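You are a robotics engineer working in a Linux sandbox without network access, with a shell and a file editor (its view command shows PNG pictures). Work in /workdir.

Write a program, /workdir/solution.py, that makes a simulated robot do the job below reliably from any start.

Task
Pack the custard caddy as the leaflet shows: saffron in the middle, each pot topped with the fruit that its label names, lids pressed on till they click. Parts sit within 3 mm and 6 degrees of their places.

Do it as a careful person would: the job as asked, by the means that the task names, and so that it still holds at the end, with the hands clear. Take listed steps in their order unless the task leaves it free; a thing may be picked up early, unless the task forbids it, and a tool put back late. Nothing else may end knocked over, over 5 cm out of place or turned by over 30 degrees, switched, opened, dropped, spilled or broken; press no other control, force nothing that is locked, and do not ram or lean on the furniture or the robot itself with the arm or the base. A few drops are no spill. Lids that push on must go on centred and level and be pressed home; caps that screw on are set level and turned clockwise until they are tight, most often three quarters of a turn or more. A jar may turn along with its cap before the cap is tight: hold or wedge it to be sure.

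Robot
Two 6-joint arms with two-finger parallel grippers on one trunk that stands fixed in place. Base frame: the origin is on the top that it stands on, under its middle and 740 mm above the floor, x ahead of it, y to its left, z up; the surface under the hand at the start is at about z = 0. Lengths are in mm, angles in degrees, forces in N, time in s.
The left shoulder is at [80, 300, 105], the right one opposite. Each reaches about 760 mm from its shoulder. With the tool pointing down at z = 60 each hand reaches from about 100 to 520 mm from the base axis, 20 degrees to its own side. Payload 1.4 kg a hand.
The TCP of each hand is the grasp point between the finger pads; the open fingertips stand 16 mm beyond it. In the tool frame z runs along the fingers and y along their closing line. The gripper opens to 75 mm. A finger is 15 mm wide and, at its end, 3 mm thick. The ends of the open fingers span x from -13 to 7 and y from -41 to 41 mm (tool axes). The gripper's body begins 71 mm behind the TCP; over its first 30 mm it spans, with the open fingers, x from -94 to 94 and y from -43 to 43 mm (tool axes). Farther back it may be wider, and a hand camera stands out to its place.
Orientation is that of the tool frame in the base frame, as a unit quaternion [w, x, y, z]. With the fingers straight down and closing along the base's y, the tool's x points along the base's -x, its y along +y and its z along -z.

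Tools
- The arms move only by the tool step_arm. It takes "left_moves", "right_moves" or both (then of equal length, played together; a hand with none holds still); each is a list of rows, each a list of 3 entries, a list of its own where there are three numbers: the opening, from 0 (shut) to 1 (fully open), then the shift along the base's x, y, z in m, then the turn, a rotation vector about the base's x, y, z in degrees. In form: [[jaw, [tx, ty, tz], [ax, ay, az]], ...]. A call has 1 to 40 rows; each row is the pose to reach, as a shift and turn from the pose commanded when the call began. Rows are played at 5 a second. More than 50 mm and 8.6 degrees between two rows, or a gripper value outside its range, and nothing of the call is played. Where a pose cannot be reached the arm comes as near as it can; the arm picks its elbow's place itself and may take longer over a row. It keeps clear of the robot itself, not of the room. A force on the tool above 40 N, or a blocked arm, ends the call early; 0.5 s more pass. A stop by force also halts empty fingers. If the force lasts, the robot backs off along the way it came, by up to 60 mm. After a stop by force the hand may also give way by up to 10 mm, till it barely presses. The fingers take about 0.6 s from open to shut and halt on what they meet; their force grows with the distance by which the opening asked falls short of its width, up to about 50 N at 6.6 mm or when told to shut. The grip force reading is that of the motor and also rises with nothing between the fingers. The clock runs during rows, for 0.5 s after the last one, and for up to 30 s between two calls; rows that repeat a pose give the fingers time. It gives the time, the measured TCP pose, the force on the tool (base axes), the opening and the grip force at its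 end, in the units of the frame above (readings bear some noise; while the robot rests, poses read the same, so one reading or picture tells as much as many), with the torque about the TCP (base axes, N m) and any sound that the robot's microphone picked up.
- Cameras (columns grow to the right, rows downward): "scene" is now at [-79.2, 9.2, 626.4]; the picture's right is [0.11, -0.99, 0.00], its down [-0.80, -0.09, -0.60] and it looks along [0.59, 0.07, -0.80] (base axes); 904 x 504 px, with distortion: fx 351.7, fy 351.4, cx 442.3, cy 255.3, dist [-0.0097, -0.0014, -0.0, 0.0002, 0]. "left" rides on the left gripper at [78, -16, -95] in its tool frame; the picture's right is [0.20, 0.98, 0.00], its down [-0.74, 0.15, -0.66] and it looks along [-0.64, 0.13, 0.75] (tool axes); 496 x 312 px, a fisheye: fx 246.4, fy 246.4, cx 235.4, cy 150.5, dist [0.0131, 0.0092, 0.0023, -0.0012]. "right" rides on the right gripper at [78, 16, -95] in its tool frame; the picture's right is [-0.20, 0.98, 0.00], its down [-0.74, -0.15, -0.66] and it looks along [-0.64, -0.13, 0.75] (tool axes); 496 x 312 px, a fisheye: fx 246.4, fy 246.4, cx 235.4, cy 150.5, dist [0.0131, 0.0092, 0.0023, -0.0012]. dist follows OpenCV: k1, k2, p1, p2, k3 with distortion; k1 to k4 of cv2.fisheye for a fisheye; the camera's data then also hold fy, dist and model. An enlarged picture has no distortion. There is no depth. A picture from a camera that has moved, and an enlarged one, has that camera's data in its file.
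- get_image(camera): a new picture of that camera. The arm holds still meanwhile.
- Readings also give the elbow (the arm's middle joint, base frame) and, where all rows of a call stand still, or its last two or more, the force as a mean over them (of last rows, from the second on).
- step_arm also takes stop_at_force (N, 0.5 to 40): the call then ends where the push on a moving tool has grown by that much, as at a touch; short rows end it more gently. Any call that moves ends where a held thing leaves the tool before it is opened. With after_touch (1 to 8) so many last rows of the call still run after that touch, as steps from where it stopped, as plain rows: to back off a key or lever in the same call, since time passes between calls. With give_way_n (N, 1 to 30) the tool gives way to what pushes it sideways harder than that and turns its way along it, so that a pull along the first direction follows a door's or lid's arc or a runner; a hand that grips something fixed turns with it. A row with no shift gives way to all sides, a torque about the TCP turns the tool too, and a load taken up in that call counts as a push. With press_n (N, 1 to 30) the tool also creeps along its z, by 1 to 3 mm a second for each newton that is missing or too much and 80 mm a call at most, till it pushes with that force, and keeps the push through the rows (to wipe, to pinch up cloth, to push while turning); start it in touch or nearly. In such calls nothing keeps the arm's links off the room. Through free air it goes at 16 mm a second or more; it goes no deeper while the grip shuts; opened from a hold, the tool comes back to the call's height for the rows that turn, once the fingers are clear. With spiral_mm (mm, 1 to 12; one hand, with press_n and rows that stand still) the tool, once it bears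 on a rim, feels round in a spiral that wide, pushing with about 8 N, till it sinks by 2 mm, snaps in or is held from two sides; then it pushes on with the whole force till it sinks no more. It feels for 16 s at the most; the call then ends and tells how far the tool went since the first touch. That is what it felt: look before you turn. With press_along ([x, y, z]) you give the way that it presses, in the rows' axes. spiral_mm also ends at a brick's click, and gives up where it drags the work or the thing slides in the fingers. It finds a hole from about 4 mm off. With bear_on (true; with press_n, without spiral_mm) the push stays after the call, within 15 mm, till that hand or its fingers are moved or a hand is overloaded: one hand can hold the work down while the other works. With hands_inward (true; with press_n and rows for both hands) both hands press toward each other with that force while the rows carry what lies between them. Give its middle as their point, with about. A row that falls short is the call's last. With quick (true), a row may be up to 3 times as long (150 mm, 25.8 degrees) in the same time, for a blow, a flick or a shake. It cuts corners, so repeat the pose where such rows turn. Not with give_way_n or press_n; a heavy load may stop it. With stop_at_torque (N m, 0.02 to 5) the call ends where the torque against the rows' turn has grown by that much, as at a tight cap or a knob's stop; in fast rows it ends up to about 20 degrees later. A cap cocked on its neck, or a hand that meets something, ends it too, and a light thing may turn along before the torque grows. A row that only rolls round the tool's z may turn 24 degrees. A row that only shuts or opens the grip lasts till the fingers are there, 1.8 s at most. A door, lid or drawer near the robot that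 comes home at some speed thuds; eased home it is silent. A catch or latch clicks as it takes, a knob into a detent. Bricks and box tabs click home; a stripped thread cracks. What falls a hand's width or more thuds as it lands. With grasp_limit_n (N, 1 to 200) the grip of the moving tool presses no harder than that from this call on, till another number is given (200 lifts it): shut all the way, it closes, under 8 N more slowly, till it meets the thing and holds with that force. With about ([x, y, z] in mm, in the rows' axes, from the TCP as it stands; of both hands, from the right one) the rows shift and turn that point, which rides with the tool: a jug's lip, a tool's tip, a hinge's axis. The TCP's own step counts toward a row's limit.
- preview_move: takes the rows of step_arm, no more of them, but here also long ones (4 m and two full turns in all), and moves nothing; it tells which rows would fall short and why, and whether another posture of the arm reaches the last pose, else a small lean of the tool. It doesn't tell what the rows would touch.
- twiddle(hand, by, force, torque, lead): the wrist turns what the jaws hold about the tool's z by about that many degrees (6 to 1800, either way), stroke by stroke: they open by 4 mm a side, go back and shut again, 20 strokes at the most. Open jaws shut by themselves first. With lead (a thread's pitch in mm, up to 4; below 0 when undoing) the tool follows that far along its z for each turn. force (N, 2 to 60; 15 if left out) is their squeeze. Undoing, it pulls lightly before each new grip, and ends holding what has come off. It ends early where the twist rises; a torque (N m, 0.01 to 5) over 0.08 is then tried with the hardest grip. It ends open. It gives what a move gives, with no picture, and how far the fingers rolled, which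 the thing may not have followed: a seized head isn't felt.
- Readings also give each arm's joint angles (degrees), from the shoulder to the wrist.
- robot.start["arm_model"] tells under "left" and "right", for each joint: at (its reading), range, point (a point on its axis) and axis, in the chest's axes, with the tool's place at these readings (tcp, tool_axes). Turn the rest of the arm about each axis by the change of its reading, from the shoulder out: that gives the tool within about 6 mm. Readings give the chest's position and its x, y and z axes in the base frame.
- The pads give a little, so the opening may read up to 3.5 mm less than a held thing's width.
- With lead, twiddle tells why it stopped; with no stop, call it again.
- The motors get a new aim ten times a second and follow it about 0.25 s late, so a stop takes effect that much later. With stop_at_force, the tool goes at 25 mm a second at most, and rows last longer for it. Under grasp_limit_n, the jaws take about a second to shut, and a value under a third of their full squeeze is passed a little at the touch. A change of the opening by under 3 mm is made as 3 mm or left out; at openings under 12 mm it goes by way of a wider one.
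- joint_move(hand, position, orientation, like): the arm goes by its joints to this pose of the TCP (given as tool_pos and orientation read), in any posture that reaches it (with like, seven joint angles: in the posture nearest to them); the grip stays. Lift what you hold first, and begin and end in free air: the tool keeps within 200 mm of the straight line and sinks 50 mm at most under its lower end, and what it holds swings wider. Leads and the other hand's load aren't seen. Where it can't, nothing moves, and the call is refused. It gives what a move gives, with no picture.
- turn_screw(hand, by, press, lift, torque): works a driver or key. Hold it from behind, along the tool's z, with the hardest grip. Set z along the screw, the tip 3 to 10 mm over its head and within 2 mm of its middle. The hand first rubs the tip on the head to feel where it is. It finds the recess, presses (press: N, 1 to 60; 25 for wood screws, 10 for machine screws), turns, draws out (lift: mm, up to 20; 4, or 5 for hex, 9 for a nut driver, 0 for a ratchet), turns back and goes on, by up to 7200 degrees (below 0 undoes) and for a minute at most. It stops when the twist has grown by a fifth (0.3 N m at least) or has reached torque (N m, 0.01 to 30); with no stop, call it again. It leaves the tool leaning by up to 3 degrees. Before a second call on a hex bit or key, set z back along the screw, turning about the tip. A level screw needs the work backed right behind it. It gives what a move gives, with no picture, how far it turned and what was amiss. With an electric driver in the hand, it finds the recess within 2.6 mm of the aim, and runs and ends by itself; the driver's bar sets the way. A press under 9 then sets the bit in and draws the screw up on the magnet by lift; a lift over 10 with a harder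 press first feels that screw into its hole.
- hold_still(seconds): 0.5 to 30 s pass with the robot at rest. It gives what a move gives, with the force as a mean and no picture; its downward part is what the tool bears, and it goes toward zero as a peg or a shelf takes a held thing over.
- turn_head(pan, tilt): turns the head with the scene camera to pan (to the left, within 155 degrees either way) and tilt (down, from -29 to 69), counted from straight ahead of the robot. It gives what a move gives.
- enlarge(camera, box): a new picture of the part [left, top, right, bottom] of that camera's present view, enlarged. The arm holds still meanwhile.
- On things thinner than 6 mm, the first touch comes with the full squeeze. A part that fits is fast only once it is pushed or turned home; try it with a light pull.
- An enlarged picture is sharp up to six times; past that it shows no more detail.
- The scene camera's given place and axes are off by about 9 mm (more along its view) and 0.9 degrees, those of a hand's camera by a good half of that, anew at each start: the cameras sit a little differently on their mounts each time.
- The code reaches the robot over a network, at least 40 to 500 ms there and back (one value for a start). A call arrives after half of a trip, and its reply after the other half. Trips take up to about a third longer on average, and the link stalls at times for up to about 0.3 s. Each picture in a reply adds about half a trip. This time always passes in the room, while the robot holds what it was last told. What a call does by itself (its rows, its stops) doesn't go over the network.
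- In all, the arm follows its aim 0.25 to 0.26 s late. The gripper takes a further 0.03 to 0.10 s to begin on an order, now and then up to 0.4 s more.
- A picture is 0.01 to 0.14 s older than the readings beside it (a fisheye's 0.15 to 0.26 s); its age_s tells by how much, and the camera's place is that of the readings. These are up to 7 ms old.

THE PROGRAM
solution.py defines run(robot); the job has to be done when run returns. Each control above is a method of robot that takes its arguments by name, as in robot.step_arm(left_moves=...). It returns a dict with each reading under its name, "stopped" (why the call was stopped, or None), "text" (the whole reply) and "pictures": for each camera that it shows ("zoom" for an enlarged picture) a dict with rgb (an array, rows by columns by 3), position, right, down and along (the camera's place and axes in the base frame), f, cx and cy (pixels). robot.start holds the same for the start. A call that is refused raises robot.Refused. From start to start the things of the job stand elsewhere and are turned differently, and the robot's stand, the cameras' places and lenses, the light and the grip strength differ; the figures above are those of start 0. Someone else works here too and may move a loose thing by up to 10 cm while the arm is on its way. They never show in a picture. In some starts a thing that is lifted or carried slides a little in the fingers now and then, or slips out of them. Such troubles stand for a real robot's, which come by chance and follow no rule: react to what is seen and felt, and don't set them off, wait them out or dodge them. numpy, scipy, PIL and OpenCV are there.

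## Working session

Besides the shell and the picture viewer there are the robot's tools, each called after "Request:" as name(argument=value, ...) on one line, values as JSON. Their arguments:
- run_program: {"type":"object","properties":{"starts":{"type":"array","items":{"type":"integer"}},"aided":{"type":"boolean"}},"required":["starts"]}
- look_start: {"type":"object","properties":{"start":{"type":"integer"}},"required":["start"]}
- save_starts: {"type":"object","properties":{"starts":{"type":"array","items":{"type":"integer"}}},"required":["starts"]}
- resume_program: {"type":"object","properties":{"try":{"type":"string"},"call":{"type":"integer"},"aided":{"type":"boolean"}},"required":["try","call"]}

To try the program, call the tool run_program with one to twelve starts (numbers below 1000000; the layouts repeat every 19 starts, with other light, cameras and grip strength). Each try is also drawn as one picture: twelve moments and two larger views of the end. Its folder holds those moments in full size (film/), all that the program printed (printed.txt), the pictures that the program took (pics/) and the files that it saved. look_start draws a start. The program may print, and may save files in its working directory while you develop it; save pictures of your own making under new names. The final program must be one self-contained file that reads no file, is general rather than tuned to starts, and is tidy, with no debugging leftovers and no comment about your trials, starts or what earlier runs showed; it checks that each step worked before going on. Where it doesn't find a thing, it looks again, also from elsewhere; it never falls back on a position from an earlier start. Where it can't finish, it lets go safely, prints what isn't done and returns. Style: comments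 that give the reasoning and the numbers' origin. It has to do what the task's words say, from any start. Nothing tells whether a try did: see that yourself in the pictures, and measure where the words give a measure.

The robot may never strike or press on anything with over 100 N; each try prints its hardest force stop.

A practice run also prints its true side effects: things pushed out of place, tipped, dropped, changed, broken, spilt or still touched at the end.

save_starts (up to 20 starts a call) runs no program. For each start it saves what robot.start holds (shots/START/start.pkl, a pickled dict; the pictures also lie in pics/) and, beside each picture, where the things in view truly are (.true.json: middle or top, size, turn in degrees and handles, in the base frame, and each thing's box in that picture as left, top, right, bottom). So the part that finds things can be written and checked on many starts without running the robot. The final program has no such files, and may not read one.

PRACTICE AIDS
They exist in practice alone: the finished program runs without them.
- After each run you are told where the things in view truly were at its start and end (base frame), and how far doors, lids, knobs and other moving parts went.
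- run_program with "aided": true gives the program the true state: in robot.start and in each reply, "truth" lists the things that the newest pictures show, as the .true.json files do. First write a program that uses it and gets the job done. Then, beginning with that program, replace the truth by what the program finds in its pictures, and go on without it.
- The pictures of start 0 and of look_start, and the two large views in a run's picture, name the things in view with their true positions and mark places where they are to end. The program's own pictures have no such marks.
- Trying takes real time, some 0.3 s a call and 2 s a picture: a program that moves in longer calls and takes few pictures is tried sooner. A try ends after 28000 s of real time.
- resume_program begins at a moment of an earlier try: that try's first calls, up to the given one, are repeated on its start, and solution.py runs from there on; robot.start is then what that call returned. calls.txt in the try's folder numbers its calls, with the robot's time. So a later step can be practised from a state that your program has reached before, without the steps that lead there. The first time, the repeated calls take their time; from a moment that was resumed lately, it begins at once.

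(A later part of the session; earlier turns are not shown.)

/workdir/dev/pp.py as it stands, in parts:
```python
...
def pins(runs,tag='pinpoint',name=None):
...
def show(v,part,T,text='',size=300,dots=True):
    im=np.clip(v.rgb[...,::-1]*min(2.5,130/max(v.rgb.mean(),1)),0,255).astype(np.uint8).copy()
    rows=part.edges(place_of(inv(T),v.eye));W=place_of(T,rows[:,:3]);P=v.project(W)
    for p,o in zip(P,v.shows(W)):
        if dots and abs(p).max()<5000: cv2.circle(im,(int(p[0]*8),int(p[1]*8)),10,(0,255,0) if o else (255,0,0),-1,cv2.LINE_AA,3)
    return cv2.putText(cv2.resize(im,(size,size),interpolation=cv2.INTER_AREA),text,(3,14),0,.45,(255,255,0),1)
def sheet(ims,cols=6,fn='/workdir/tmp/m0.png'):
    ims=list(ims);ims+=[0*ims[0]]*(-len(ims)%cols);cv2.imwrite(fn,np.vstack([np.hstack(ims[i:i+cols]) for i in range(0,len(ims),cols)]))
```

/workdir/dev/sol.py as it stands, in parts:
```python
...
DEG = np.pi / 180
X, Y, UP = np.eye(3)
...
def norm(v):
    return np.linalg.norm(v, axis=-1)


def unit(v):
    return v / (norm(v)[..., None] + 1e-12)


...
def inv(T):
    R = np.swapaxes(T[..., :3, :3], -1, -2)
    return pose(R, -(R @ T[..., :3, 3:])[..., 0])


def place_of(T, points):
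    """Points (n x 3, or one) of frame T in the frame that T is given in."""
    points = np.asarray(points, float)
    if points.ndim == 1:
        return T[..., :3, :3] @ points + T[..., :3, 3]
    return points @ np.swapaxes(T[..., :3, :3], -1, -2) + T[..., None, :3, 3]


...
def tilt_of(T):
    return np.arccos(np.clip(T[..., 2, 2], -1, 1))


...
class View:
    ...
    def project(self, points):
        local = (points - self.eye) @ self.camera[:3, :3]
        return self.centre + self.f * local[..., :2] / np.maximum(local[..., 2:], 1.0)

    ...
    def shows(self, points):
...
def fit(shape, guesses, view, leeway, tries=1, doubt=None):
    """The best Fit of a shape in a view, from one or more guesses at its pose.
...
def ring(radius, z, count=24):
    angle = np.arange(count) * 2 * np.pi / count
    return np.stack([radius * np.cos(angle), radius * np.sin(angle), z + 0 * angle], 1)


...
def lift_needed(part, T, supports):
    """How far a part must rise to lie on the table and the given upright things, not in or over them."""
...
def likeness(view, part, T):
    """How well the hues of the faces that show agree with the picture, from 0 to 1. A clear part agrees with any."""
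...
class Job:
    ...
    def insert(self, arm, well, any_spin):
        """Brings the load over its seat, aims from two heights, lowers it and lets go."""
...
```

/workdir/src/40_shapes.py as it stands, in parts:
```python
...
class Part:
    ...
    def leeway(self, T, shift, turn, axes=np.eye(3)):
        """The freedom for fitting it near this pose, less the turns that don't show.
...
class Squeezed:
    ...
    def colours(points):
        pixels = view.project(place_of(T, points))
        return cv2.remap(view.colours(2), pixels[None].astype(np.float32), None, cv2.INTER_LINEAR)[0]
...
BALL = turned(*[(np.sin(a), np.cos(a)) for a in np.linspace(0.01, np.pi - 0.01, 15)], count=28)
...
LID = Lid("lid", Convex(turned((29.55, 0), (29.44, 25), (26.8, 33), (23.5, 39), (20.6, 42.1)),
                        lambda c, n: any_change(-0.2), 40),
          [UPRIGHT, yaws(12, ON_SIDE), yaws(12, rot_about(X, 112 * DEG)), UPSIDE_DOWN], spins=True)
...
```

View /workdir/tmp/m0.png

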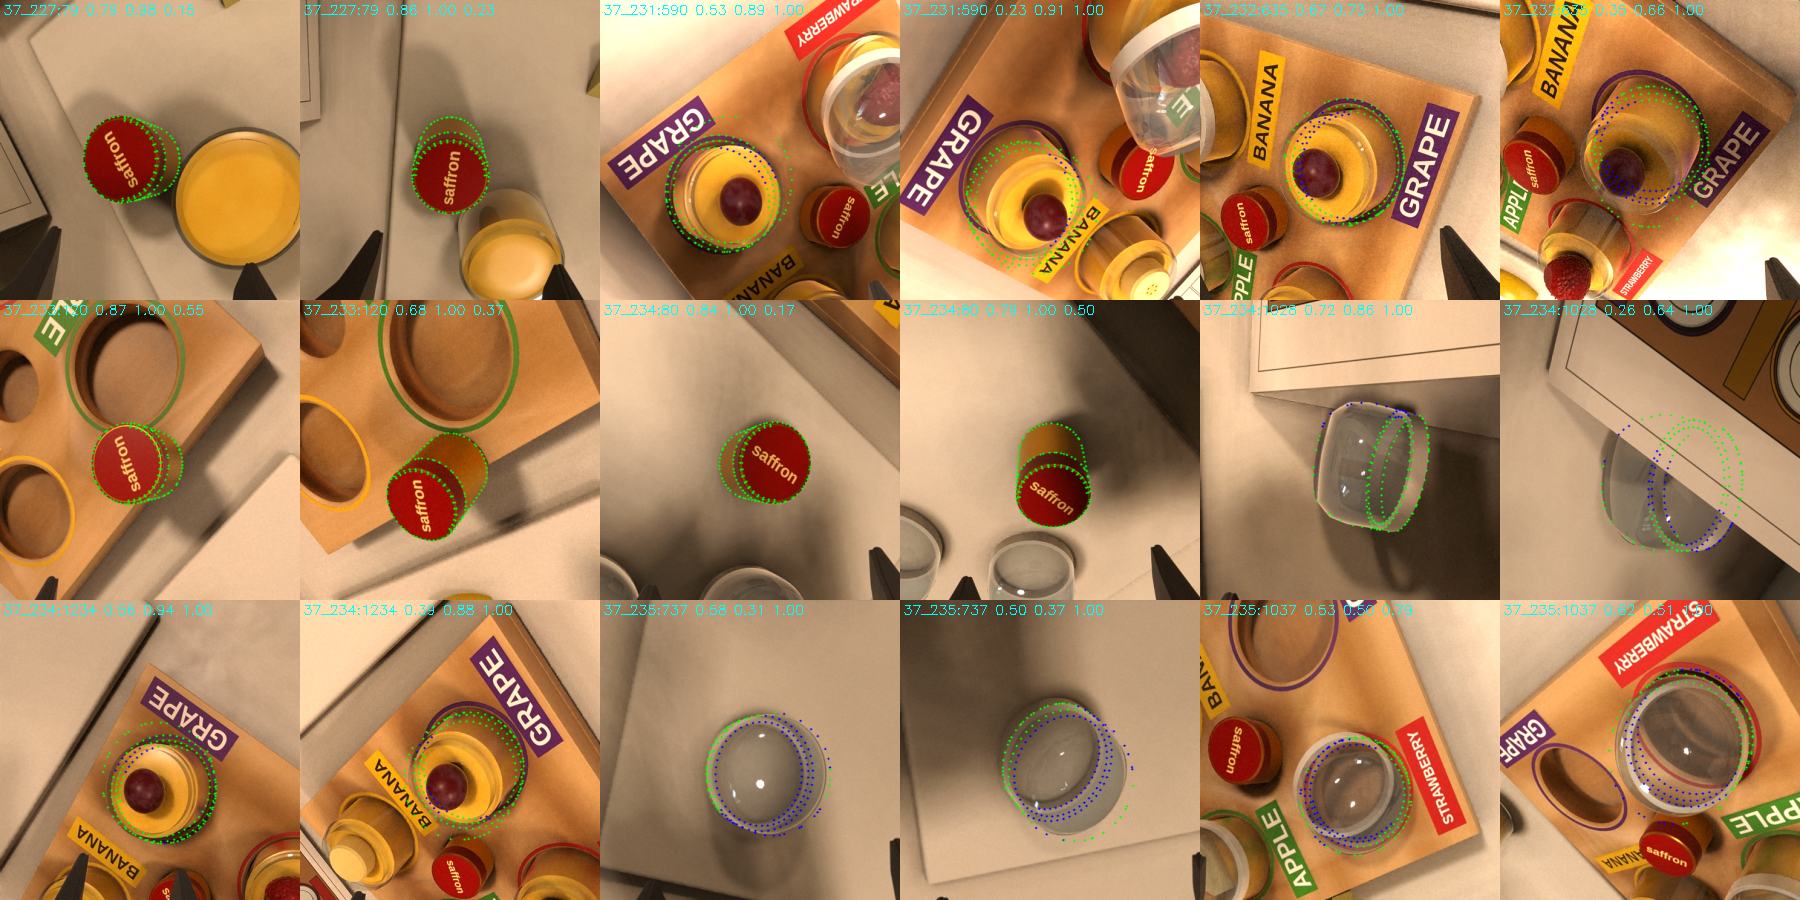

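```bash
cd /workdir/dev && cat slips.py | head -30; python3 slips.py 27 2>&1 | grep -v "^3[67]" | cut -c1-220 | head -30
```

```text
# natural slips in all runs: where the tool was, how far from the grip
from rp import *
np.set_printoptions(precision=0,suppress=True,linewidth=200)
for f in sorted(glob.glob('/workdir/runs/0[2-9]*/rec.pkl')):
    if int(f.split('/')[-2][:3])<int(sys.argv[1]): continue
    try: r=pickle.load(open(f,'rb'))
    except Exception: continue
    grip=None;tr=None
    for k,(name,kw,q) in enumerate(r['log'],1):
        if name!='step_arm': continue
        side='left' if 'left_moves' in kw else 'right'
        if 'grasp_limit_n' in kw: grip=(k,np.array(q[side+'_tool_pos']),q[side+'_gripper_width'],q['t'])
        if 'left the tool' in str(q['stopped']):
            p=np.array(q[side+'_tool_pos']);a={(x['name'],tuple(x['centre'])):x['tilt'] for x in q.get('truth') or []}
            b={(x['name'],tuple(x['centre'])) for x in tr or []}
            print(f.split('/')[-2],k,'calls after grip',k-grip[0],'w',grip[2],'dt %.1f'%(q['t']-grip[3]),'from',grip[1],'moved',p-grip[1],q['stopped'][:18],'of',len(kw[side+'_moves']),q.get('heard'),[(n[0],n[1],t) for n,t in a.items() if n not in b][:1])
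        tr=q.get('truth') or tr
030_start14 167 calls after grip 1 w 55.4 dt 2.9 from [524. 277.  40.] moved [-1. -0. 39.] stopped in row 8 ( of 8 None [('custard pot', (522.0, 277.0, 27.0), 0)]
030_start24 95 calls after grip 3 w 55.4 dt 5.4 from [318. 223.  48.] moved [  74. -133.   63.] stopped in row 9 ( of 19 None [('custard pot', (435.0, 106.0, 38.0), 90)]
030_start28 115 calls after grip 1 w 55.4 dt 2.8 from [413. 264.  46.] moved [ 2. -1. 40.] stopped in row 7 ( of 8 None [('custard pot', (414.0, 264.0, 37.0), 0)]
031_start205 372 calls after grip 1 w 23.2 dt 2.4 from [378. -64.  82.] moved [ 1. -1. 31.] stopped in row 5 ( of 8 None [('banana slice', (383.0, -66.0, 63.0), 0)]
031_start211 377 calls after grip 0 w 17.2 dt 0.0 from [388. -61.  92.] moved [0. 0. 0.] stopped in row 4 ( of 4 None [('banana slice', (394.0, -65.0, 63.0), 0)]
031_start212 96 calls after grip 0 w 0.0 dt 0.0 from [396.  48.  67.] moved [0. 0. 0.] stopped in row 4 ( of 4 None [('saffron tin', (416.0, 64.0, 29.0), 90)]
032_start213 122 calls after grip 3 w 55.2 dt 5.5 from [318. 219.  49.] moved [ 38. -84.  76.] stopped in row 7 ( of 21 None [('custard pot', (348.0, 173.0, 37.0), 0)]
032_start217 190 calls after grip 0 w 24.1 dt 0.0 from [229. 226.  25.] moved [0. 0. 0.] stopped in row 4 ( of 4 None [('banana slice', (234.0, 221.0, 13.0), 25)]
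032_start218 284 calls after grip 0 w 24.0 dt 0.0 from [392. -43.  76.] moved [0. 0. 0.] stopped in row 4 ( of 4 None []
032_start218 310 calls after grip 1 w 24.0 dt 1.1 from [392. -44.  80.] moved [-1.  0.  1.] stopped in row 1 ( of 8 None [('banana slice', (393.0, -37.0, 64.0), 0)]
032_start219 311 calls after grip 0 w 23.0 dt 0.0 from [235. 536.  32.] moved [0. 0. 0.] stopped in row 4 ( of 4 None []
032_start221 412 calls after grip 0 w 23.8 dt 0.0 from [380.  42.  79.] moved [0. 0. 0.] stopped in row 4 ( of 4 None []
032_start223 267 calls after grip 6 w 26.1 dt 17.2 from [459. 167.  24.] moved [-256.  -13.    3.] stopped in row 6 ( of 6 None [('banana slice', (200.0, 149.0, 8.0), 180)]
032_start223 328 calls after grip 1 w 27.5 dt 1.6 from [324.  90.  48.] moved [ 2. -5. 31.] stopped in row 6 ( of 8 None [('banana slice', (329.0, 88.0, 67.0), 2)]
033_start224 303 calls after grip 0 w 21.9 dt 0.0 from [259. 268.  34.] moved [0. 0. 0.] stopped in row 4 ( of 4 None []
033_start224 306 calls after grip 0 w 22.5 dt 0.0 from [259. 268.  34.] moved [0. 0. 0.] stopped in row 3 ( of 4 None []
033_start224 315 calls after grip 0 w 23.7 dt 0.0 from [259. 267.  34.] moved [0. 0. 0.] stopped in row 3 ( of 4 None []
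037_start228 230 calls after grip 1 w 55.4 dt 2.6 from [315.  76.  64.] moved [-2.  0. 42.] stopped in row 8 ( of 8 None [('custard pot', (320.0, 74.0, 47.0), 31)]
037_start228 544 calls after grip 0 w 24.1 dt 0.0 from [234. 214.  29.] moved [0. 0. 0.] stopped in row 4 ( of 4 None []
037_start230 395 calls after grip 0 w 24.0 dt 0.0 from [382. -78.  82.] moved [0. 0. 0.] stopped in row 4 ( of 4 None [('custard pot', (387.0, -67.0, 38.0), 0)]
037_start232 757 calls after grip 1 w 60.1 dt 1.3 from [182. -71.  43.] moved [ 3. -1. 19.] stopped in row 4 ( of 8 None [('custard pot', (180.0, -79.0, 32.0), 1)]
037_start232 758 calls after grip 2 w 60.1 dt 3.5 from [182. -71.  43.] moved [ 4. -1. 51.] stopped in row 6 ( of 13 None [('custard pot', (186.0, -77.0, 27.0), 0)]
037_start233 363 calls after grip 0 w 23.6 dt 0.0 from [250. 298.  29.] moved [0. 0. 0.] stopped in row 4 ( of 4 None [('banana slice', (254.0, 296.0, 18.0), 1)]
037_start233 397 calls after grip 0 w 23.8 dt 0.0 from [379.  54.  57.] moved [0. 0. 0.] stopped in row 4 ( of 4 None [('banana slice', (380.0, 49.0, 38.0), 0)]
037_start235 607 calls after grip 5 w 58.2 dt 11.8 from [259. 104.  58.] moved [ 12. 158.   1.] stopped in row 7 ( of 7 None [('custard pot', (269.0, 257.0, 37.0), 0)]
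```

```bash
cd /workdir/dev && cat > /tmp/a.py <<'E'
import sys;sys.path.insert(0,'/workdir/dev')
from pp import *
import collections
seen=collections.Counter()
for e in pins([36,37],name=('tin','pot','banana','apple','grape','strawberry')):
    if e['off']<6:
        part=e['part'];key=(part.name,e['id'].split(':')[0]);seen[key]+=1
        if seen[key]>1: continue
        out=''
        for v in e['views']:
            T=fit(part,e['pose'],v,part.leeway(e['pose'],1,2)).pose
            hull,faces=part.hull,part.hull.fair_sample
            sight=unit(place_of(inv(T),v.eye)-hull.centres[faces]);facing=np.maximum(np.sum(sight*hull.planes[faces,:3],-1),0)
            P=place_of(T,0.85*hull.centres[faces]+0.15*part.solid.middle);px=v.project(P)[None].astype(np.float32)
            s=cv2.remap(v.against_table,px,None,cv2.INTER_LINEAR)[0];w=hull.colours[faces]
            for c in np.unique(w,axis=0):
                m=(w==c).all(1)&(facing>0.2)&v.shows(P)
                if m.sum()>2: out+=' %s->%s'%(c[1:].tolist(),np.median(s[m],0).round(2))
            out+=' L%.2f |'%likeness(v,part,T)
        print(part.name,e['id'],out)
E
python3 /tmp/a.py | sort | cut -c1-230
```

```text
apple 36_225:429  [0.7, 0.36]->[-0.89  0.73  0.35] [0.06, 0.3]->[-0.23  0.1   0.39] L0.85 | [0.7, 0.36]->[0.08 0.54 0.35] [0.06, 0.3]->[0.13 0.09 0.35] L0.86 |
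apple 37_231:293  [0.7, 0.36]->[-0.87  0.77  0.58] [0.06, 0.3]->[-0.49  0.14  0.36] L0.70 | [0.7, 0.36]->[-0.52  0.4   0.36] [0.06, 0.3]->[-0.24  0.13  0.33] L0.82 |
apple 37_233:524  [0.7, 0.36]->[-0.54  0.72  0.41] [0.06, 0.3]->[-0.43  0.09  0.3 ] L0.92 | [0.7, 0.36]->[-0.3   0.73  0.39] [0.06, 0.3]->[-0.21  0.42  0.42] L0.77 |
apple 37_235:295  [0.7, 0.36]->[-0.96  0.83  0.34] [0.06, 0.3]->[-0.54  0.12  0.29] L0.79 | [0.7, 0.36]->[-0.23  0.56  0.31] [0.06, 0.3]->[-0.35  0.1   0.25] L0.91 |
banana 37_226:380  [0.09, 0.42]->[-0.1   0.05  0.29] [0.06, 0.32]->[-0.16  0.06  0.31] L0.89 | [0.09, 0.42]->[-0.34  0.06  0.41] [0.06, 0.32]->[0.17 0.05 0.27] L0.92 |
banana 37_228:567  [0.09, 0.42]->[0.15 0.11 0.48] L0.86 | [0.09, 0.42]->[0.03 0.1  0.46] L0.95 |
banana 37_229:347  [0.09, 0.42]->[-0.1   0.12  0.47] [0.06, 0.32]->[0.02 0.1  0.47] L0.75 | [0.09, 0.42]->[-0.38  0.12  0.47] [0.06, 0.32]->[0.1  0.1  0.46] L0.76 |
banana 37_230:386  [0.09, 0.42]->[-0.09  0.12  0.48] [0.06, 0.32]->[-0.24  0.16  0.51] L0.76 | [0.09, 0.42]->[-0.21  0.14  0.48] [0.06, 0.32]->[-0.3   0.15  0.51] L0.67 |
banana 37_233:386  [0.09, 0.42]->[0.47 0.06 0.28] [0.06, 0.32]->[0.5  0.05 0.26] L0.87 | [0.09, 0.42]->[-0.38  0.17  0.56] [0.06, 0.32]->[0.23 0.06 0.28] L0.77 |
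banana 37_234:838  [0.09, 0.42]->[-0.07  0.11  0.46] [0.06, 0.32]->[0.05 0.1  0.44] L0.81 | [0.09, 0.42]->[-0.75  0.24  0.56] [0.06, 0.32]->[0.05 0.09 0.46] L0.66 |
grape 36_225:534  [0.5, -0.12]->[-1.54  0.54 -0.09] L0.83 | [0.5, -0.12]->[-1.78  0.58 -0.08] L0.86 |
grape 37_226:448  [0.5, -0.12]->[-1.68  0.57 -0.05] L0.83 | [0.5, -0.12]->[-1.51  0.63 -0.03] L0.73 |
grape 37_229:440  [0.5, -0.12]->[-1.18  0.67 -0.15] L0.68 | [0.5, -0.12]->[-1.42  0.66 -0.14] L0.64 |
grape 37_230:543  [0.5, -0.12]->[-1.65  0.6  -0.12] L0.71 | [0.5, -0.12]->[-1.16  0.61 -0.15] L0.70 |
grape 37_231:444  [0.5, -0.12]->[-1.6   0.53 -0.11] L0.89 | [0.5, -0.12]->[-1.75  0.48 -0.12] L0.77 |
grape 37_232:451  [0.5, -0.12]->[-1.07  0.56 -0.14] L0.75 | [0.5, -0.12]->[-0.99  0.65 -0.15] L0.70 |
grape 37_235:435  [0.5, -0.12]->[-1.41  0.7  -0.1 ] L0.57 | [0.5, -0.12]->[-0.75  0.63 -0.14] L0.46 |
pot 36_225:137  [0.16, 0.7]->[0.07 0.19 0.96] L0.62 | [0.16, 0.7]->[-0.16  0.17  0.79] L0.64 |
pot 37_226:180  [0.16, 0.7]->[0.24 0.19 0.89] L0.68 | [0.16, 0.7]->[-0.01  0.22  0.85] L0.64 |
pot 37_228:174  [0.16, 0.7]->[-0.12  0.16  0.73] L0.82 | [0.16, 0.7]->[-0.18  0.14  0.62] L0.75 |
pot 37_229:149  [0.16, 0.7]->[0.15 0.16 0.75] L0.72 | [0.16, 0.7]->[0.16 0.16 0.76] L0.72 |
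pot 37_230:120  [0.16, 0.7]->[-0.17  0.24  1.02] L0.55 | [0.16, 0.7]->[-0.47  0.2   0.71] L0.70 |
pot 37_231:116  [0.16, 0.7]->[0.03 0.2  0.95] L0.59 | [0.16, 0.7]->[-0.17  0.21  0.84] L0.65 |
pot 37_232:165  [0.16, 0.7]->[-0.12  0.2   1.02] L0.53 | [0.16, 0.7]->[-0.28  0.15  0.6 ] L0.59 |
pot 37_233:184  [0.16, 0.7]->[-0.03  0.17  0.81] L0.79 | [0.16, 0.7]->[-0.01  0.15  0.7 ] L0.81 |
pot 37_234:605  [0.16, 0.7]->[-0.17  0.16  0.57] L0.74 | [0.16, 0.7]->[-0.08  0.17  0.79] L0.76 |
pot 37_235:141  [0.16, 0.7]->[-0.1   0.21  1.02] L0.51 | [0.16, 0.7]->[-0.11  0.17  0.63] L0.61 |
strawberry 37_228:465  [0.95, 0.0]->[-1.22  0.98  0.03] L0.88 | [0.95, 0.0]->[-0.81  1.07  0.02] L0.84 |
strawberry 37_232:359  [0.95, 0.0]->[-1.63  0.81 -0.03] L0.76 | [0.95, 0.0]->[-1.03  0.86  0.02] L0.70 |
strawberry 37_234:897  [0.95, 0.0]->[-1.17  1.06  0.06] L0.78 | [0.95, 0.0]->[-1.25  1.01 -0.01] L0.69 |
tin 37_227:79  [0.9, 0.14]->[-0.87  1.67  0.13] [0.3, 1.1]->[-0.67  0.24  0.44] L0.15 | [0.9, 0.14]->[-0.87  1.47  0.05] [0.3, 1.1]->[-0.42  0.22  0.41] L0.23 |
tin 37_233:120  [0.9, 0.14]->[-0.42  0.96  0.09] [0.3, 1.1]->[-0.29  0.35  0.25] L0.55 | [0.9, 0.14]->[-1.28  1.73  0.21] [0.3, 1.1]->[-0.92  0.5   1.32] L0.37 |
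tin 37_234:80  [0.9, 0.14]->[-0.83  1.47  0.29] [0.3, 1.1]->[-0.37  0.33  0.27] L0.17 | [0.9, 0.14]->[-0.56  0.62  0.35] [0.3, 1.1]->[-0.34  0.29  0.83] L0.50 |
```

```bash
cd /workdir/dev && cat > /tmp/a.py <<'E'
import sys;sys.path.insert(0,'/workdir/dev')
from pp import *
import collections
np.set_printoptions(precision=2)
seen=collections.Counter();ims=[]
for e in pins([36,37],name=('lid',)):
    part=e['part'];key=(e['off']<8,e['id'].split(':')[0]);seen[key]+=1
    if e['off']>=8 and seen[key]>3: continue
    out=''
    for v in e['views']:
        f=fit(part,e['pose'],v,part.leeway(e['pose'],1,2));T=f.pose
        P=place_of(T,ring(28,5,36));s=cv2.remap(v.against_table,v.project(P)[None].astype(np.float32),None,cv2.INTER_LINEAR)[0]
        out+=' sc %.2f sh %.2f skirt %s |'%(f.score,f.shown,np.percentile(norm(s[:,1:]),[25,50,75]))
        if e['off']<8 or seen[key]==1: ims.append(show(v,part,T,e['id']+' %.0f'%e['off'],225,dots=e['off']>=8))
    print(e['off']<8,e['id'],'v%.2f t%.0f'%(e['value'],tilt_of(e['pose'])/DEG),out,'lift %.0f'%lift_needed(part,e['pose'],e['sup']),place_of(e['pose'],part.solid.middle).round())
sheet(ims,8)
E
python3 /tmp/a.py | sort | cut -c1-230
```

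```text
False 36_225:675 v0.61 t113  sc 0.38 sh 1.00 skirt [0.03 0.03 0.04] | sc 0.24 sh 1.00 skirt [0.   0.01 0.01] | lift 18 [ 493. -182.   11.]
False 37_230:586 v0.37 t36  sc 0.50 sh 0.73 skirt [0.54 0.61 0.94] | sc 0.41 sh 0.63 skirt [0.37 0.6  0.69] | lift 13 [365.  39.  61.]
False 37_230:615 v0.34 t20  sc 0.41 sh 0.76 skirt [0.52 0.69 0.95] | sc 0.27 sh 0.66 skirt [0.49 0.74 0.81] | lift 24 [368.  43.  67.]
False 37_230:653 v0.37 t27  sc 0.54 sh 0.76 skirt [0.52 0.6  0.88] | sc 0.34 sh 0.69 skirt [0.41 0.64 0.74] | lift 15 [366.  40.  63.]
False 37_231:581 v0.35 t40  sc 0.41 sh 0.85 skirt [0.37 0.59 0.71] | sc 0.22 sh 0.87 skirt [0.32 0.48 0.69] | lift 9 [292.  71.  73.]
False 37_231:590 v0.48 t21  sc 0.53 sh 0.89 skirt [0.41 0.52 0.68] | sc 0.23 sh 0.91 skirt [0.49 0.56 0.72] | lift 6 [300. -42.  75.]
False 37_231:620 v0.40 t31  sc 0.48 sh 0.73 skirt [0.27 0.51 0.67] | sc 0.22 sh 0.74 skirt [0.36 0.46 0.71] | lift 19 [297.  64.  67.]
False 37_232:635 v0.47 t20  sc 0.67 sh 0.73 skirt [0.51 0.63 0.85] | sc 0.35 sh 0.66 skirt [0.43 0.59 0.72] | lift 25 [ 297. -115.   60.]
False 37_232:675 v0.45 t8  sc 0.49 sh 1.00 skirt [0.4  0.52 0.63] | sc 0.39 sh 1.00 skirt [0.06 0.14 0.53] | lift -1 [175. -75.  26.]
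False 37_232:707 v0.48 t6  sc 0.59 sh 1.00 skirt [0.55 0.66 0.72] | sc 0.28 sh 1.00 skirt [0.06 0.15 0.35] | lift -2 [175. -76.  26.]
False 37_234:1105 v0.48 t21  sc 0.55 sh 0.82 skirt [0.38 0.54 0.81] | sc 0.37 sh 0.84 skirt [0.49 0.56 0.68] | lift 16 [328.  31.  69.]
False 37_234:1113 v0.39 t39  sc 0.50 sh 0.73 skirt [0.64 0.83 0.97] | sc 0.34 sh 0.78 skirt [0.45 0.67 0.87] | lift 36 [426.  33.  64.]
False 37_234:1142 v0.52 t17  sc 0.55 sh 0.91 skirt [0.39 0.46 0.75] | sc 0.28 sh 0.90 skirt [0.53 0.62 0.75] | lift 12 [328.  32.  76.]
False 37_235:498 v0.38 t77  sc 0.44 sh 0.84 skirt [0.03 0.03 0.04] | sc 0.24 sh 0.93 skirt [0.01 0.02 0.03] | lift 5 [ 430. -266.   29.]
False 37_235:537 v0.43 t13  sc 0.66 sh 0.73 skirt [0.47 0.57 0.93] | sc 0.36 sh 0.63 skirt [0.5  0.55 0.72] | lift 25 [242.  -4.  62.]
False 37_235:546 v0.45 t29  sc 0.51 sh 0.77 skirt [0.56 0.64 0.8 ] | sc 0.29 sh 0.67 skirt [0.48 0.63 0.76] | lift 28 [339.  97.  69.]
True 36_225:764 v0.66 t90  sc 0.71 sh 1.00 skirt [0.02 0.04 0.05] | sc 0.68 sh 1.00 skirt [0.02 0.04 0.06] | lift -0 [ 336. -334.   40.]
True 36_225:817 v0.60 t85  sc 0.79 sh 0.97 skirt [0.01 0.02 0.07] | sc 0.53 sh 0.84 skirt [0.01 0.04 0.13] | lift -6 [ 278. -225.   38.]
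True 37_226:504 v0.68 t0  sc 0.67 sh 1.00 skirt [0.03 0.04 0.05] | sc 0.69 sh 1.00 skirt [0.02 0.03 0.04] | lift -2 [ 335. -385.   33.]
True 37_226:639 v0.48 t112  sc 0.42 sh 1.00 skirt [0.03 0.06 0.09] | sc 0.57 sh 1.00 skirt [0.02 0.04 0.06] | lift 0 [ 345. -177.   39.]
True 37_229:502 v0.76 t0  sc 0.78 sh 1.00 skirt [0.02 0.03 0.04] | sc 0.73 sh 1.00 skirt [0.03 0.05 0.07] | lift 0 [ 405. -311.   31.]
True 37_229:536 v0.62 t90  sc 0.69 sh 1.00 skirt [0.01 0.02 0.04] | sc 0.55 sh 1.00 skirt [0.02 0.03 0.07] | lift -0 [ 376. -252.   30.]
True 37_230:442 v0.74 t0  sc 0.71 sh 1.00 skirt [0.02 0.03 0.05] | sc 0.77 sh 1.00 skirt [0.02 0.03 0.04] | lift -2 [ 329. -328.   33.]
True 37_231:505 v0.61 t113  sc 0.51 sh 1.00 skirt [0.02 0.02 0.03] | sc 0.73 sh 1.00 skirt [0.02 0.04 0.07] | lift -1 [ 508. -273.   30.]
True 37_232:365 v0.70 t1  sc 0.68 sh 1.00 skirt [0.03 0.04 0.04] | sc 0.72 sh 1.00 skirt [0.02 0.02 0.03] | lift -2 [ 318. -483.   24.]
True 37_232:371 v0.74 t0  sc 0.72 sh 1.00 skirt [0.03 0.03 0.04] | sc 0.75 sh 1.00 skirt [0.03 0.03 0.04] | lift -0 [ 304. -295.   32.]
True 37_232:590 v0.71 t18  sc 0.73 sh 0.85 skirt [0.01 0.02 0.02] | sc 0.78 sh 0.95 skirt [0.03 0.03 0.04] | lift -2 [ 496. -282.   31.]
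True 37_232:623 v0.75 t0  sc 0.77 sh 1.00 skirt [0.02 0.03 0.04] | sc 0.72 sh 1.00 skirt [0.02 0.04 0.05] | lift 1 [ 251. -250.   31.]
True 37_233:750 v0.52 t102  sc 0.39 sh 1.00 skirt [0.02 0.06 0.09] | sc 0.70 sh 1.00 skirt [0.02 0.04 0.06] | lift -1 [ 417. -177.   31.]
True 37_233:920 v0.53 t112  sc 0.50 sh 1.00 skirt [0.01 0.02 0.03] | sc 0.56 sh 1.00 skirt [0.03 0.04 0.04] | lift -2 [ 303. -263.   41.]
True 37_234:1028 v0.38 t90  sc 0.72 sh 0.86 skirt [0.02 0.03 0.04] | sc 0.26 sh 0.64 skirt [0.02 0.03 0.04] | lift -3 [584. -86.  32.]
True 37_235:1096 v0.50 t2  sc 0.78 sh 0.42 skirt [0.05 0.06 0.12] | sc 0.78 sh 0.53 skirt [0.01 0.06 0.13] | lift 2 [249.  99.  51.]
True 37_235:737 v0.33 t2  sc 0.58 sh 0.31 skirt [0.02 0.03 0.04] | sc 0.50 sh 0.37 skirt [0.02 0.04 0.09] | lift -6 [ 246. -267.   39.]
```

View /workdir/tmp/m0.png

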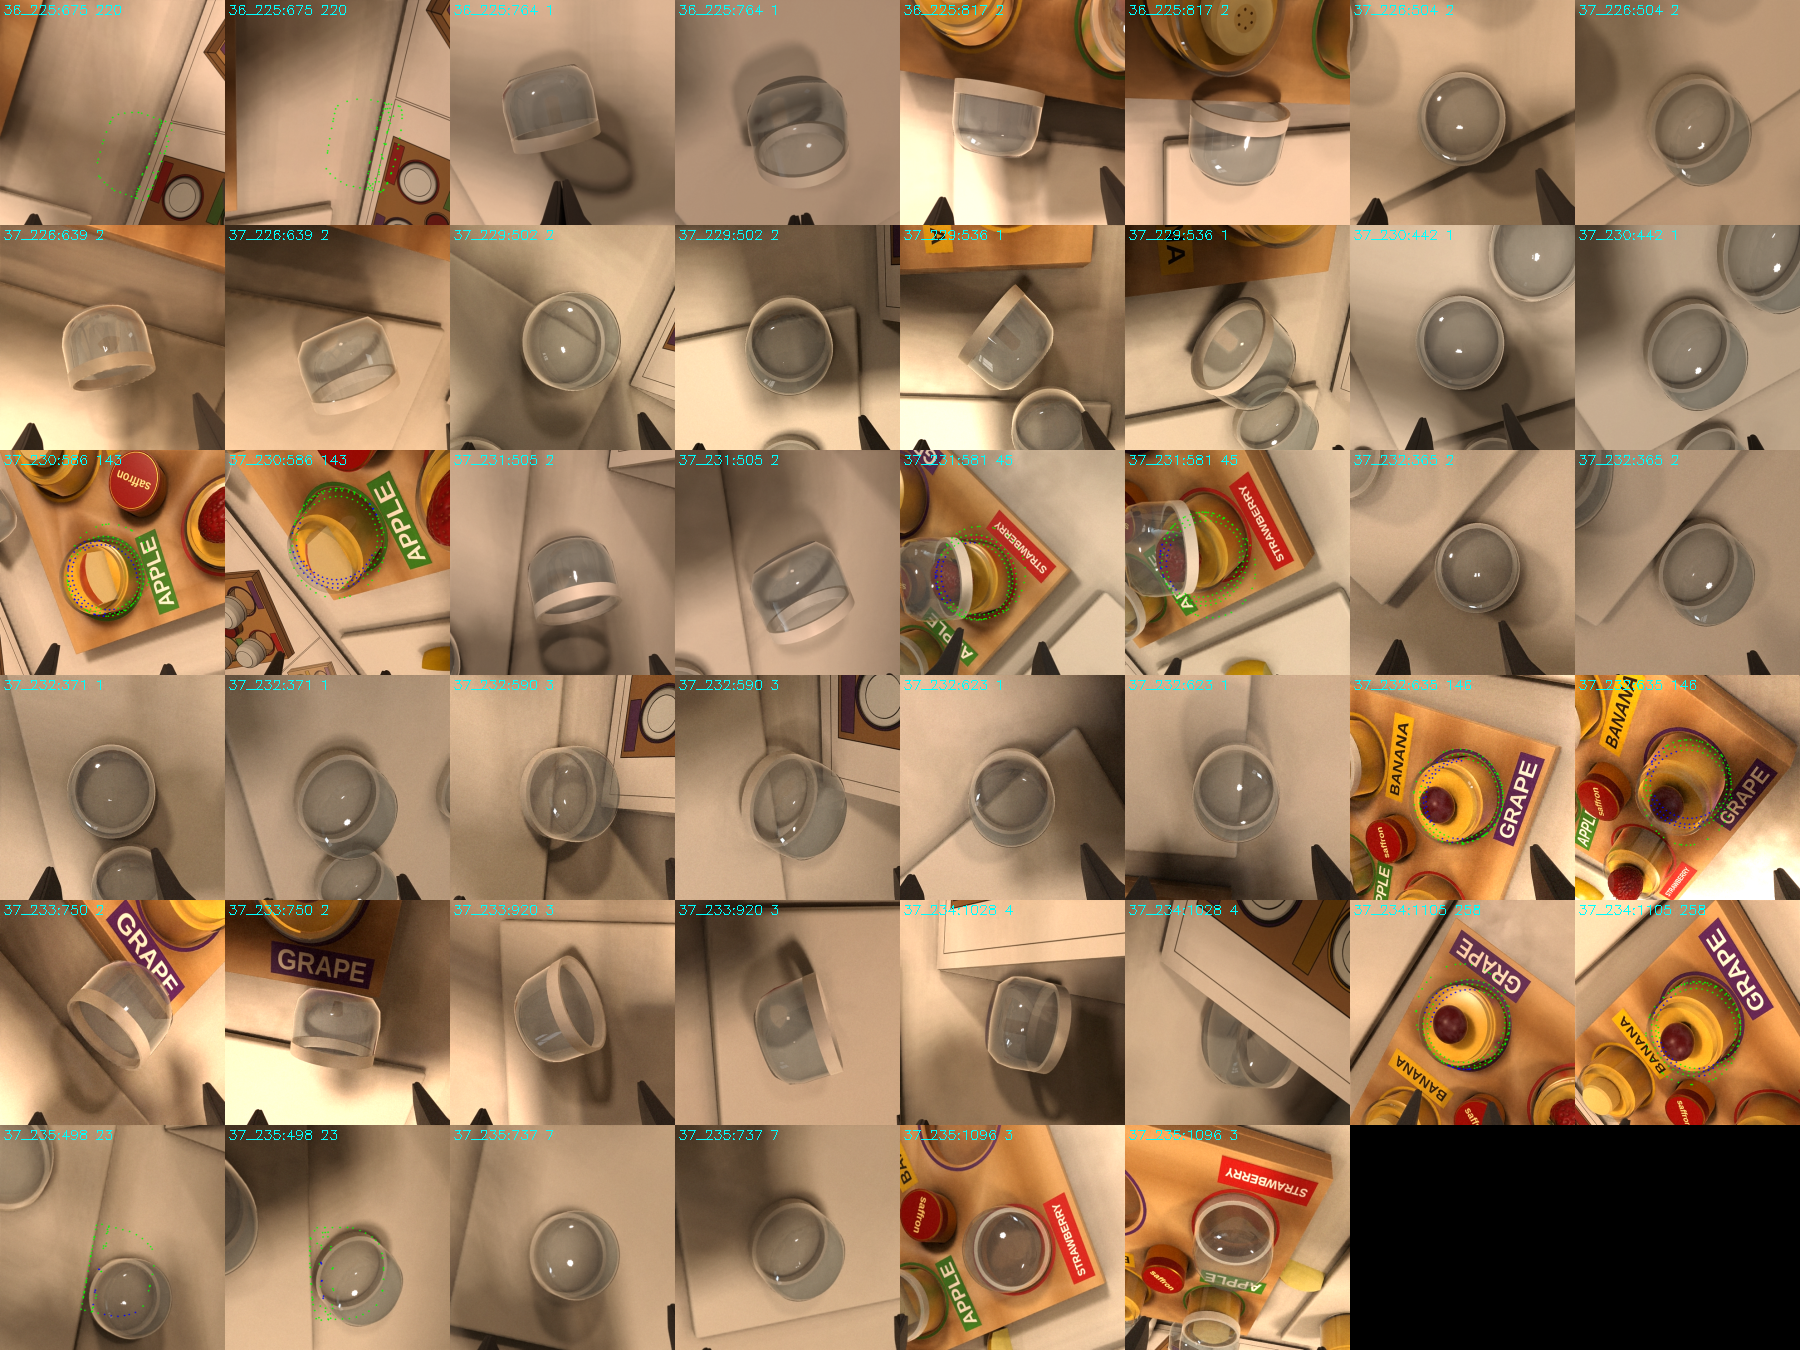

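```bash
cd /workdir/dev && cat > /tmp/a.py <<'E'
import sys;sys.path.insert(0,'/workdir/dev')
from pp import *
import collections
np.set_printoptions(precision=2)
seen=collections.Counter();ims=[]
for e in pins([36,37],name=('lid',)):
    part=e['part'];key=(e['off']<8,e['id'].split(':')[0]);seen[key]+=1
    if e['off']>=8 and seen[key]>1 and e['id'] not in('37_232:675',): continue
    out=''
    for v in e['views']:
        T=e['pose']
        P=place_of(T,14*BALL[::7]+24*UP);s=cv2.remap(v.against_table,v.project(P)[None].astype(np.float32),None,cv2.INTER_LINEAR)[0]
        out+=' sum %s norm %s |'%(np.percentile(s[:,1:].sum(1),[25,50,75]),np.percentile(norm(s[:,1:]),[25,50,75]))
    print(e['off']<8,e['id'],out)
for e in pins([37],'fallen',name=('lid',)):
    if e['id'].startswith('37_231') or e['id'].startswith('37_230'):
        if len(ims)<6: ims.append(show(e['views'][0],LID,e['pose'],e['id'],496));print(e['id'],[(p.round(),t) for p,t in e['truths']])
        else: ims[3:]=ims[4:]+[show(e['views'][0],LID,e['pose'],e['id'],496)]
sheet(ims,3)
E
python3 /tmp/a.py | sort | cut -c1-230; grep -E "DROP|TROUBLE|pinpoint|fallen|search" ../runs/037_start231/trace.txt | sed -n '/^5[0-9][0-9] DROP/,$p' | head -14 | cut -c1-150
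```

```text
37_230:578 [(array([ 326., -330.,   33.]), 0), (array([ 219., -249.,   28.]), 12), (array([ 389., -293.,   33.]), 0), (array([466., -57.,  29.]), 112)]
37_230:607 [(array([ 326., -330.,   32.]), 0), (array([ 219., -248.,   28.]), 12), (array([ 389., -293.,   32.]), 0), (array([466., -57.,  29.]), 112)]
37_230:645 [(array([ 325., -330.,   33.]), 0), (array([ 218., -248.,   28.]), 12), (array([ 388., -294.,   33.]), 0), (array([466., -58.,  29.]), 112)]
37_230:682 [(array([ 326., -331.,   33.]), 0), (array([ 219., -249.,   28.]), 12), (array([ 389., -294.,   33.]), 0), (array([466., -58.,  29.]), 112)]
37_230:723 [(array([ 326., -330.,   32.]), 0), (array([ 219., -248.,   27.]), 12), (array([ 389., -294.,   32.]), 0), (array([466., -58.,  29.]), 112)]
37_230:763 [(array([ 326., -330.,   32.]), 0), (array([ 219., -248.,   27.]), 12), (array([ 389., -293.,   32.]), 0), (array([466., -57.,  29.]), 112)]
False 36_225:675  sum [0.1  0.11 0.11] norm [0.07 0.08 0.08] | sum [0.01 0.01 0.02] norm [0.01 0.01 0.01] |
False 37_230:586  sum [0.38 0.57 0.78] norm [0.31 0.47 0.75] | sum [0.37 0.38 0.43] norm [0.31 0.32 0.35] |
False 37_231:581  sum [0.78 1.01 1.15] norm [0.61 0.8  0.9 ] | sum [0.67 0.92 1.22] norm [0.49 0.75 0.95] |
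False 37_232:635  sum [0.66 1.11 1.19] norm [0.61 0.9  0.99] | sum [0.44 0.84 1.05] norm [0.43 0.66 0.82] |
False 37_232:675  sum [0.66 0.92 1.16] norm [0.56 0.73 0.94] | sum [0.31 0.4  0.92] norm [0.34 0.45 0.74] |
False 37_234:1105  sum [0.44 0.63 0.82] norm [0.49 0.54 0.76] | sum [0.56 1.02 1.18] norm [0.68 0.81 1.01] |
False 37_235:498  sum [-0.02 -0.01 -0.  ] norm [0.01 0.02 0.02] | sum [-0.07 -0.06 -0.05] norm [0.04 0.05 0.05] |
True 36_225:764  sum [-0.13 -0.12 -0.07] norm [0.05 0.09 0.09] | sum [-0.1  -0.09 -0.08] norm [0.06 0.07 0.07] |
True 36_225:817  sum [-0.13 -0.12 -0.11] norm [0.08 0.09 0.09] | sum [-0.13 -0.12 -0.03] norm [0.02 0.09 0.09] |
True 37_226:504  sum [-0.07 -0.06 -0.06] norm [0.04 0.05 0.05] | sum [-0.08 -0.08 -0.04] norm [0.04 0.06 0.06] |
True 37_226:639  sum [-0.09 -0.08  0.02] norm [0.02 0.06 0.07] | sum [-0.1  -0.09 -0.05] norm [0.04 0.06 0.07] |
True 37_229:502  sum [-0.06 -0.06 -0.05] norm [0.04 0.04 0.05] | sum [-0.1  -0.1  -0.08] norm [0.06 0.07 0.07] |
True 37_229:536  sum [-0.13 -0.11 -0.07] norm [0.05 0.08 0.09] | sum [-0.08 -0.06 -0.05] norm [0.04 0.04 0.06] |
True 37_230:442  sum [-0.07 -0.06 -0.05] norm [0.04 0.04 0.05] | sum [-0.1  -0.09 -0.08] norm [0.05 0.06 0.07] |
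True 37_231:505  sum [-0.11 -0.1  -0.03] norm [0.03 0.07 0.08] | sum [-0.13 -0.11 -0.1 ] norm [0.07 0.08 0.09] |
True 37_232:365  sum [-0.03 -0.02 -0.01] norm [0.02 0.03 0.03] | sum [-0.06 -0.06 -0.03] norm [0.03 0.04 0.05] |
True 37_232:371  sum [-0.04 -0.03 -0.02] norm [0.02 0.03 0.03] | sum [-0.08 -0.07 -0.05] norm [0.04 0.05 0.06] |
True 37_232:590  sum [-0.03 -0.02 -0.02] norm [0.02 0.02 0.03] | sum [-0.13 -0.07 -0.05] norm [0.04 0.05 0.1 ] |
True 37_232:623  sum [-0.05 -0.04 -0.04] norm [0.03 0.03 0.04] | sum [-0.08 -0.07 -0.07] norm [0.05 0.05 0.05] |
True 37_233:750  sum [-0.09 -0.04 -0.02] norm [0.02 0.03 0.07] | sum [-0.15 -0.11 -0.09] norm [0.06 0.08 0.1 ] |
True 37_233:920  sum [-0.12 -0.1  -0.05] norm [0.04 0.07 0.08] | sum [-0.15 -0.15 -0.13] norm [0.1  0.11 0.11] |
True 37_234:1028  sum [-0.07 -0.05 -0.04] norm [0.03 0.04 0.05] | sum [-0.11 -0.07 -0.05] norm [0.04 0.05 0.08] |
True 37_235:1096  sum [0.11 0.14 0.16] norm [0.09 0.11 0.12] | sum [0.06 0.13 0.2 ] norm [0.07 0.1  0.15] |
True 37_235:737  sum [-0.06 -0.05 -0.04] norm [0.03 0.04 0.04] | sum [-0.13 -0.08 -0.06] norm [0.05 0.06 0.1 ] |
558 DROP lid [-39. -39. 135.]
558 TROUBLE the lid slipped in the fingers
573 search 
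573 fallen lid [281.  81.  81.] t90 0.59 1.00 1.00 TRUE off [-43.  41.   9.] t41
581 pinpoint lid [283.  83.  80.] t90 -> t40 value 0.35 TRUE off [-34.  29.   2.] t41
581 fallen lid [303. -24.  71.] t24 0.58 0.86 1.00 TRUE off [-23. -65.   1.] t41
590 pinpoint lid [304. -23.  73.] t24 -> t21 value 0.48 TRUE off [-27. -85.   3.] t41
597 TROUBLE the lid isn't where it was
612 search 
612 fallen lid [298.  67.  74.] t17 0.65 0.81 1.00 TRUE off [-27.  27.   3.] t41
620 pinpoint lid [299.  68.  73.] t17 -> t31 value 0.40 TRUE off [-29.  22.  -3.] t41
622 TROUBLE the lid isn't where it was
637 search 
637 fallen lid [307.  63.  58.] t4 0.70 0.62 1.00 TRUE off [-18.  22. -14.] t41
```

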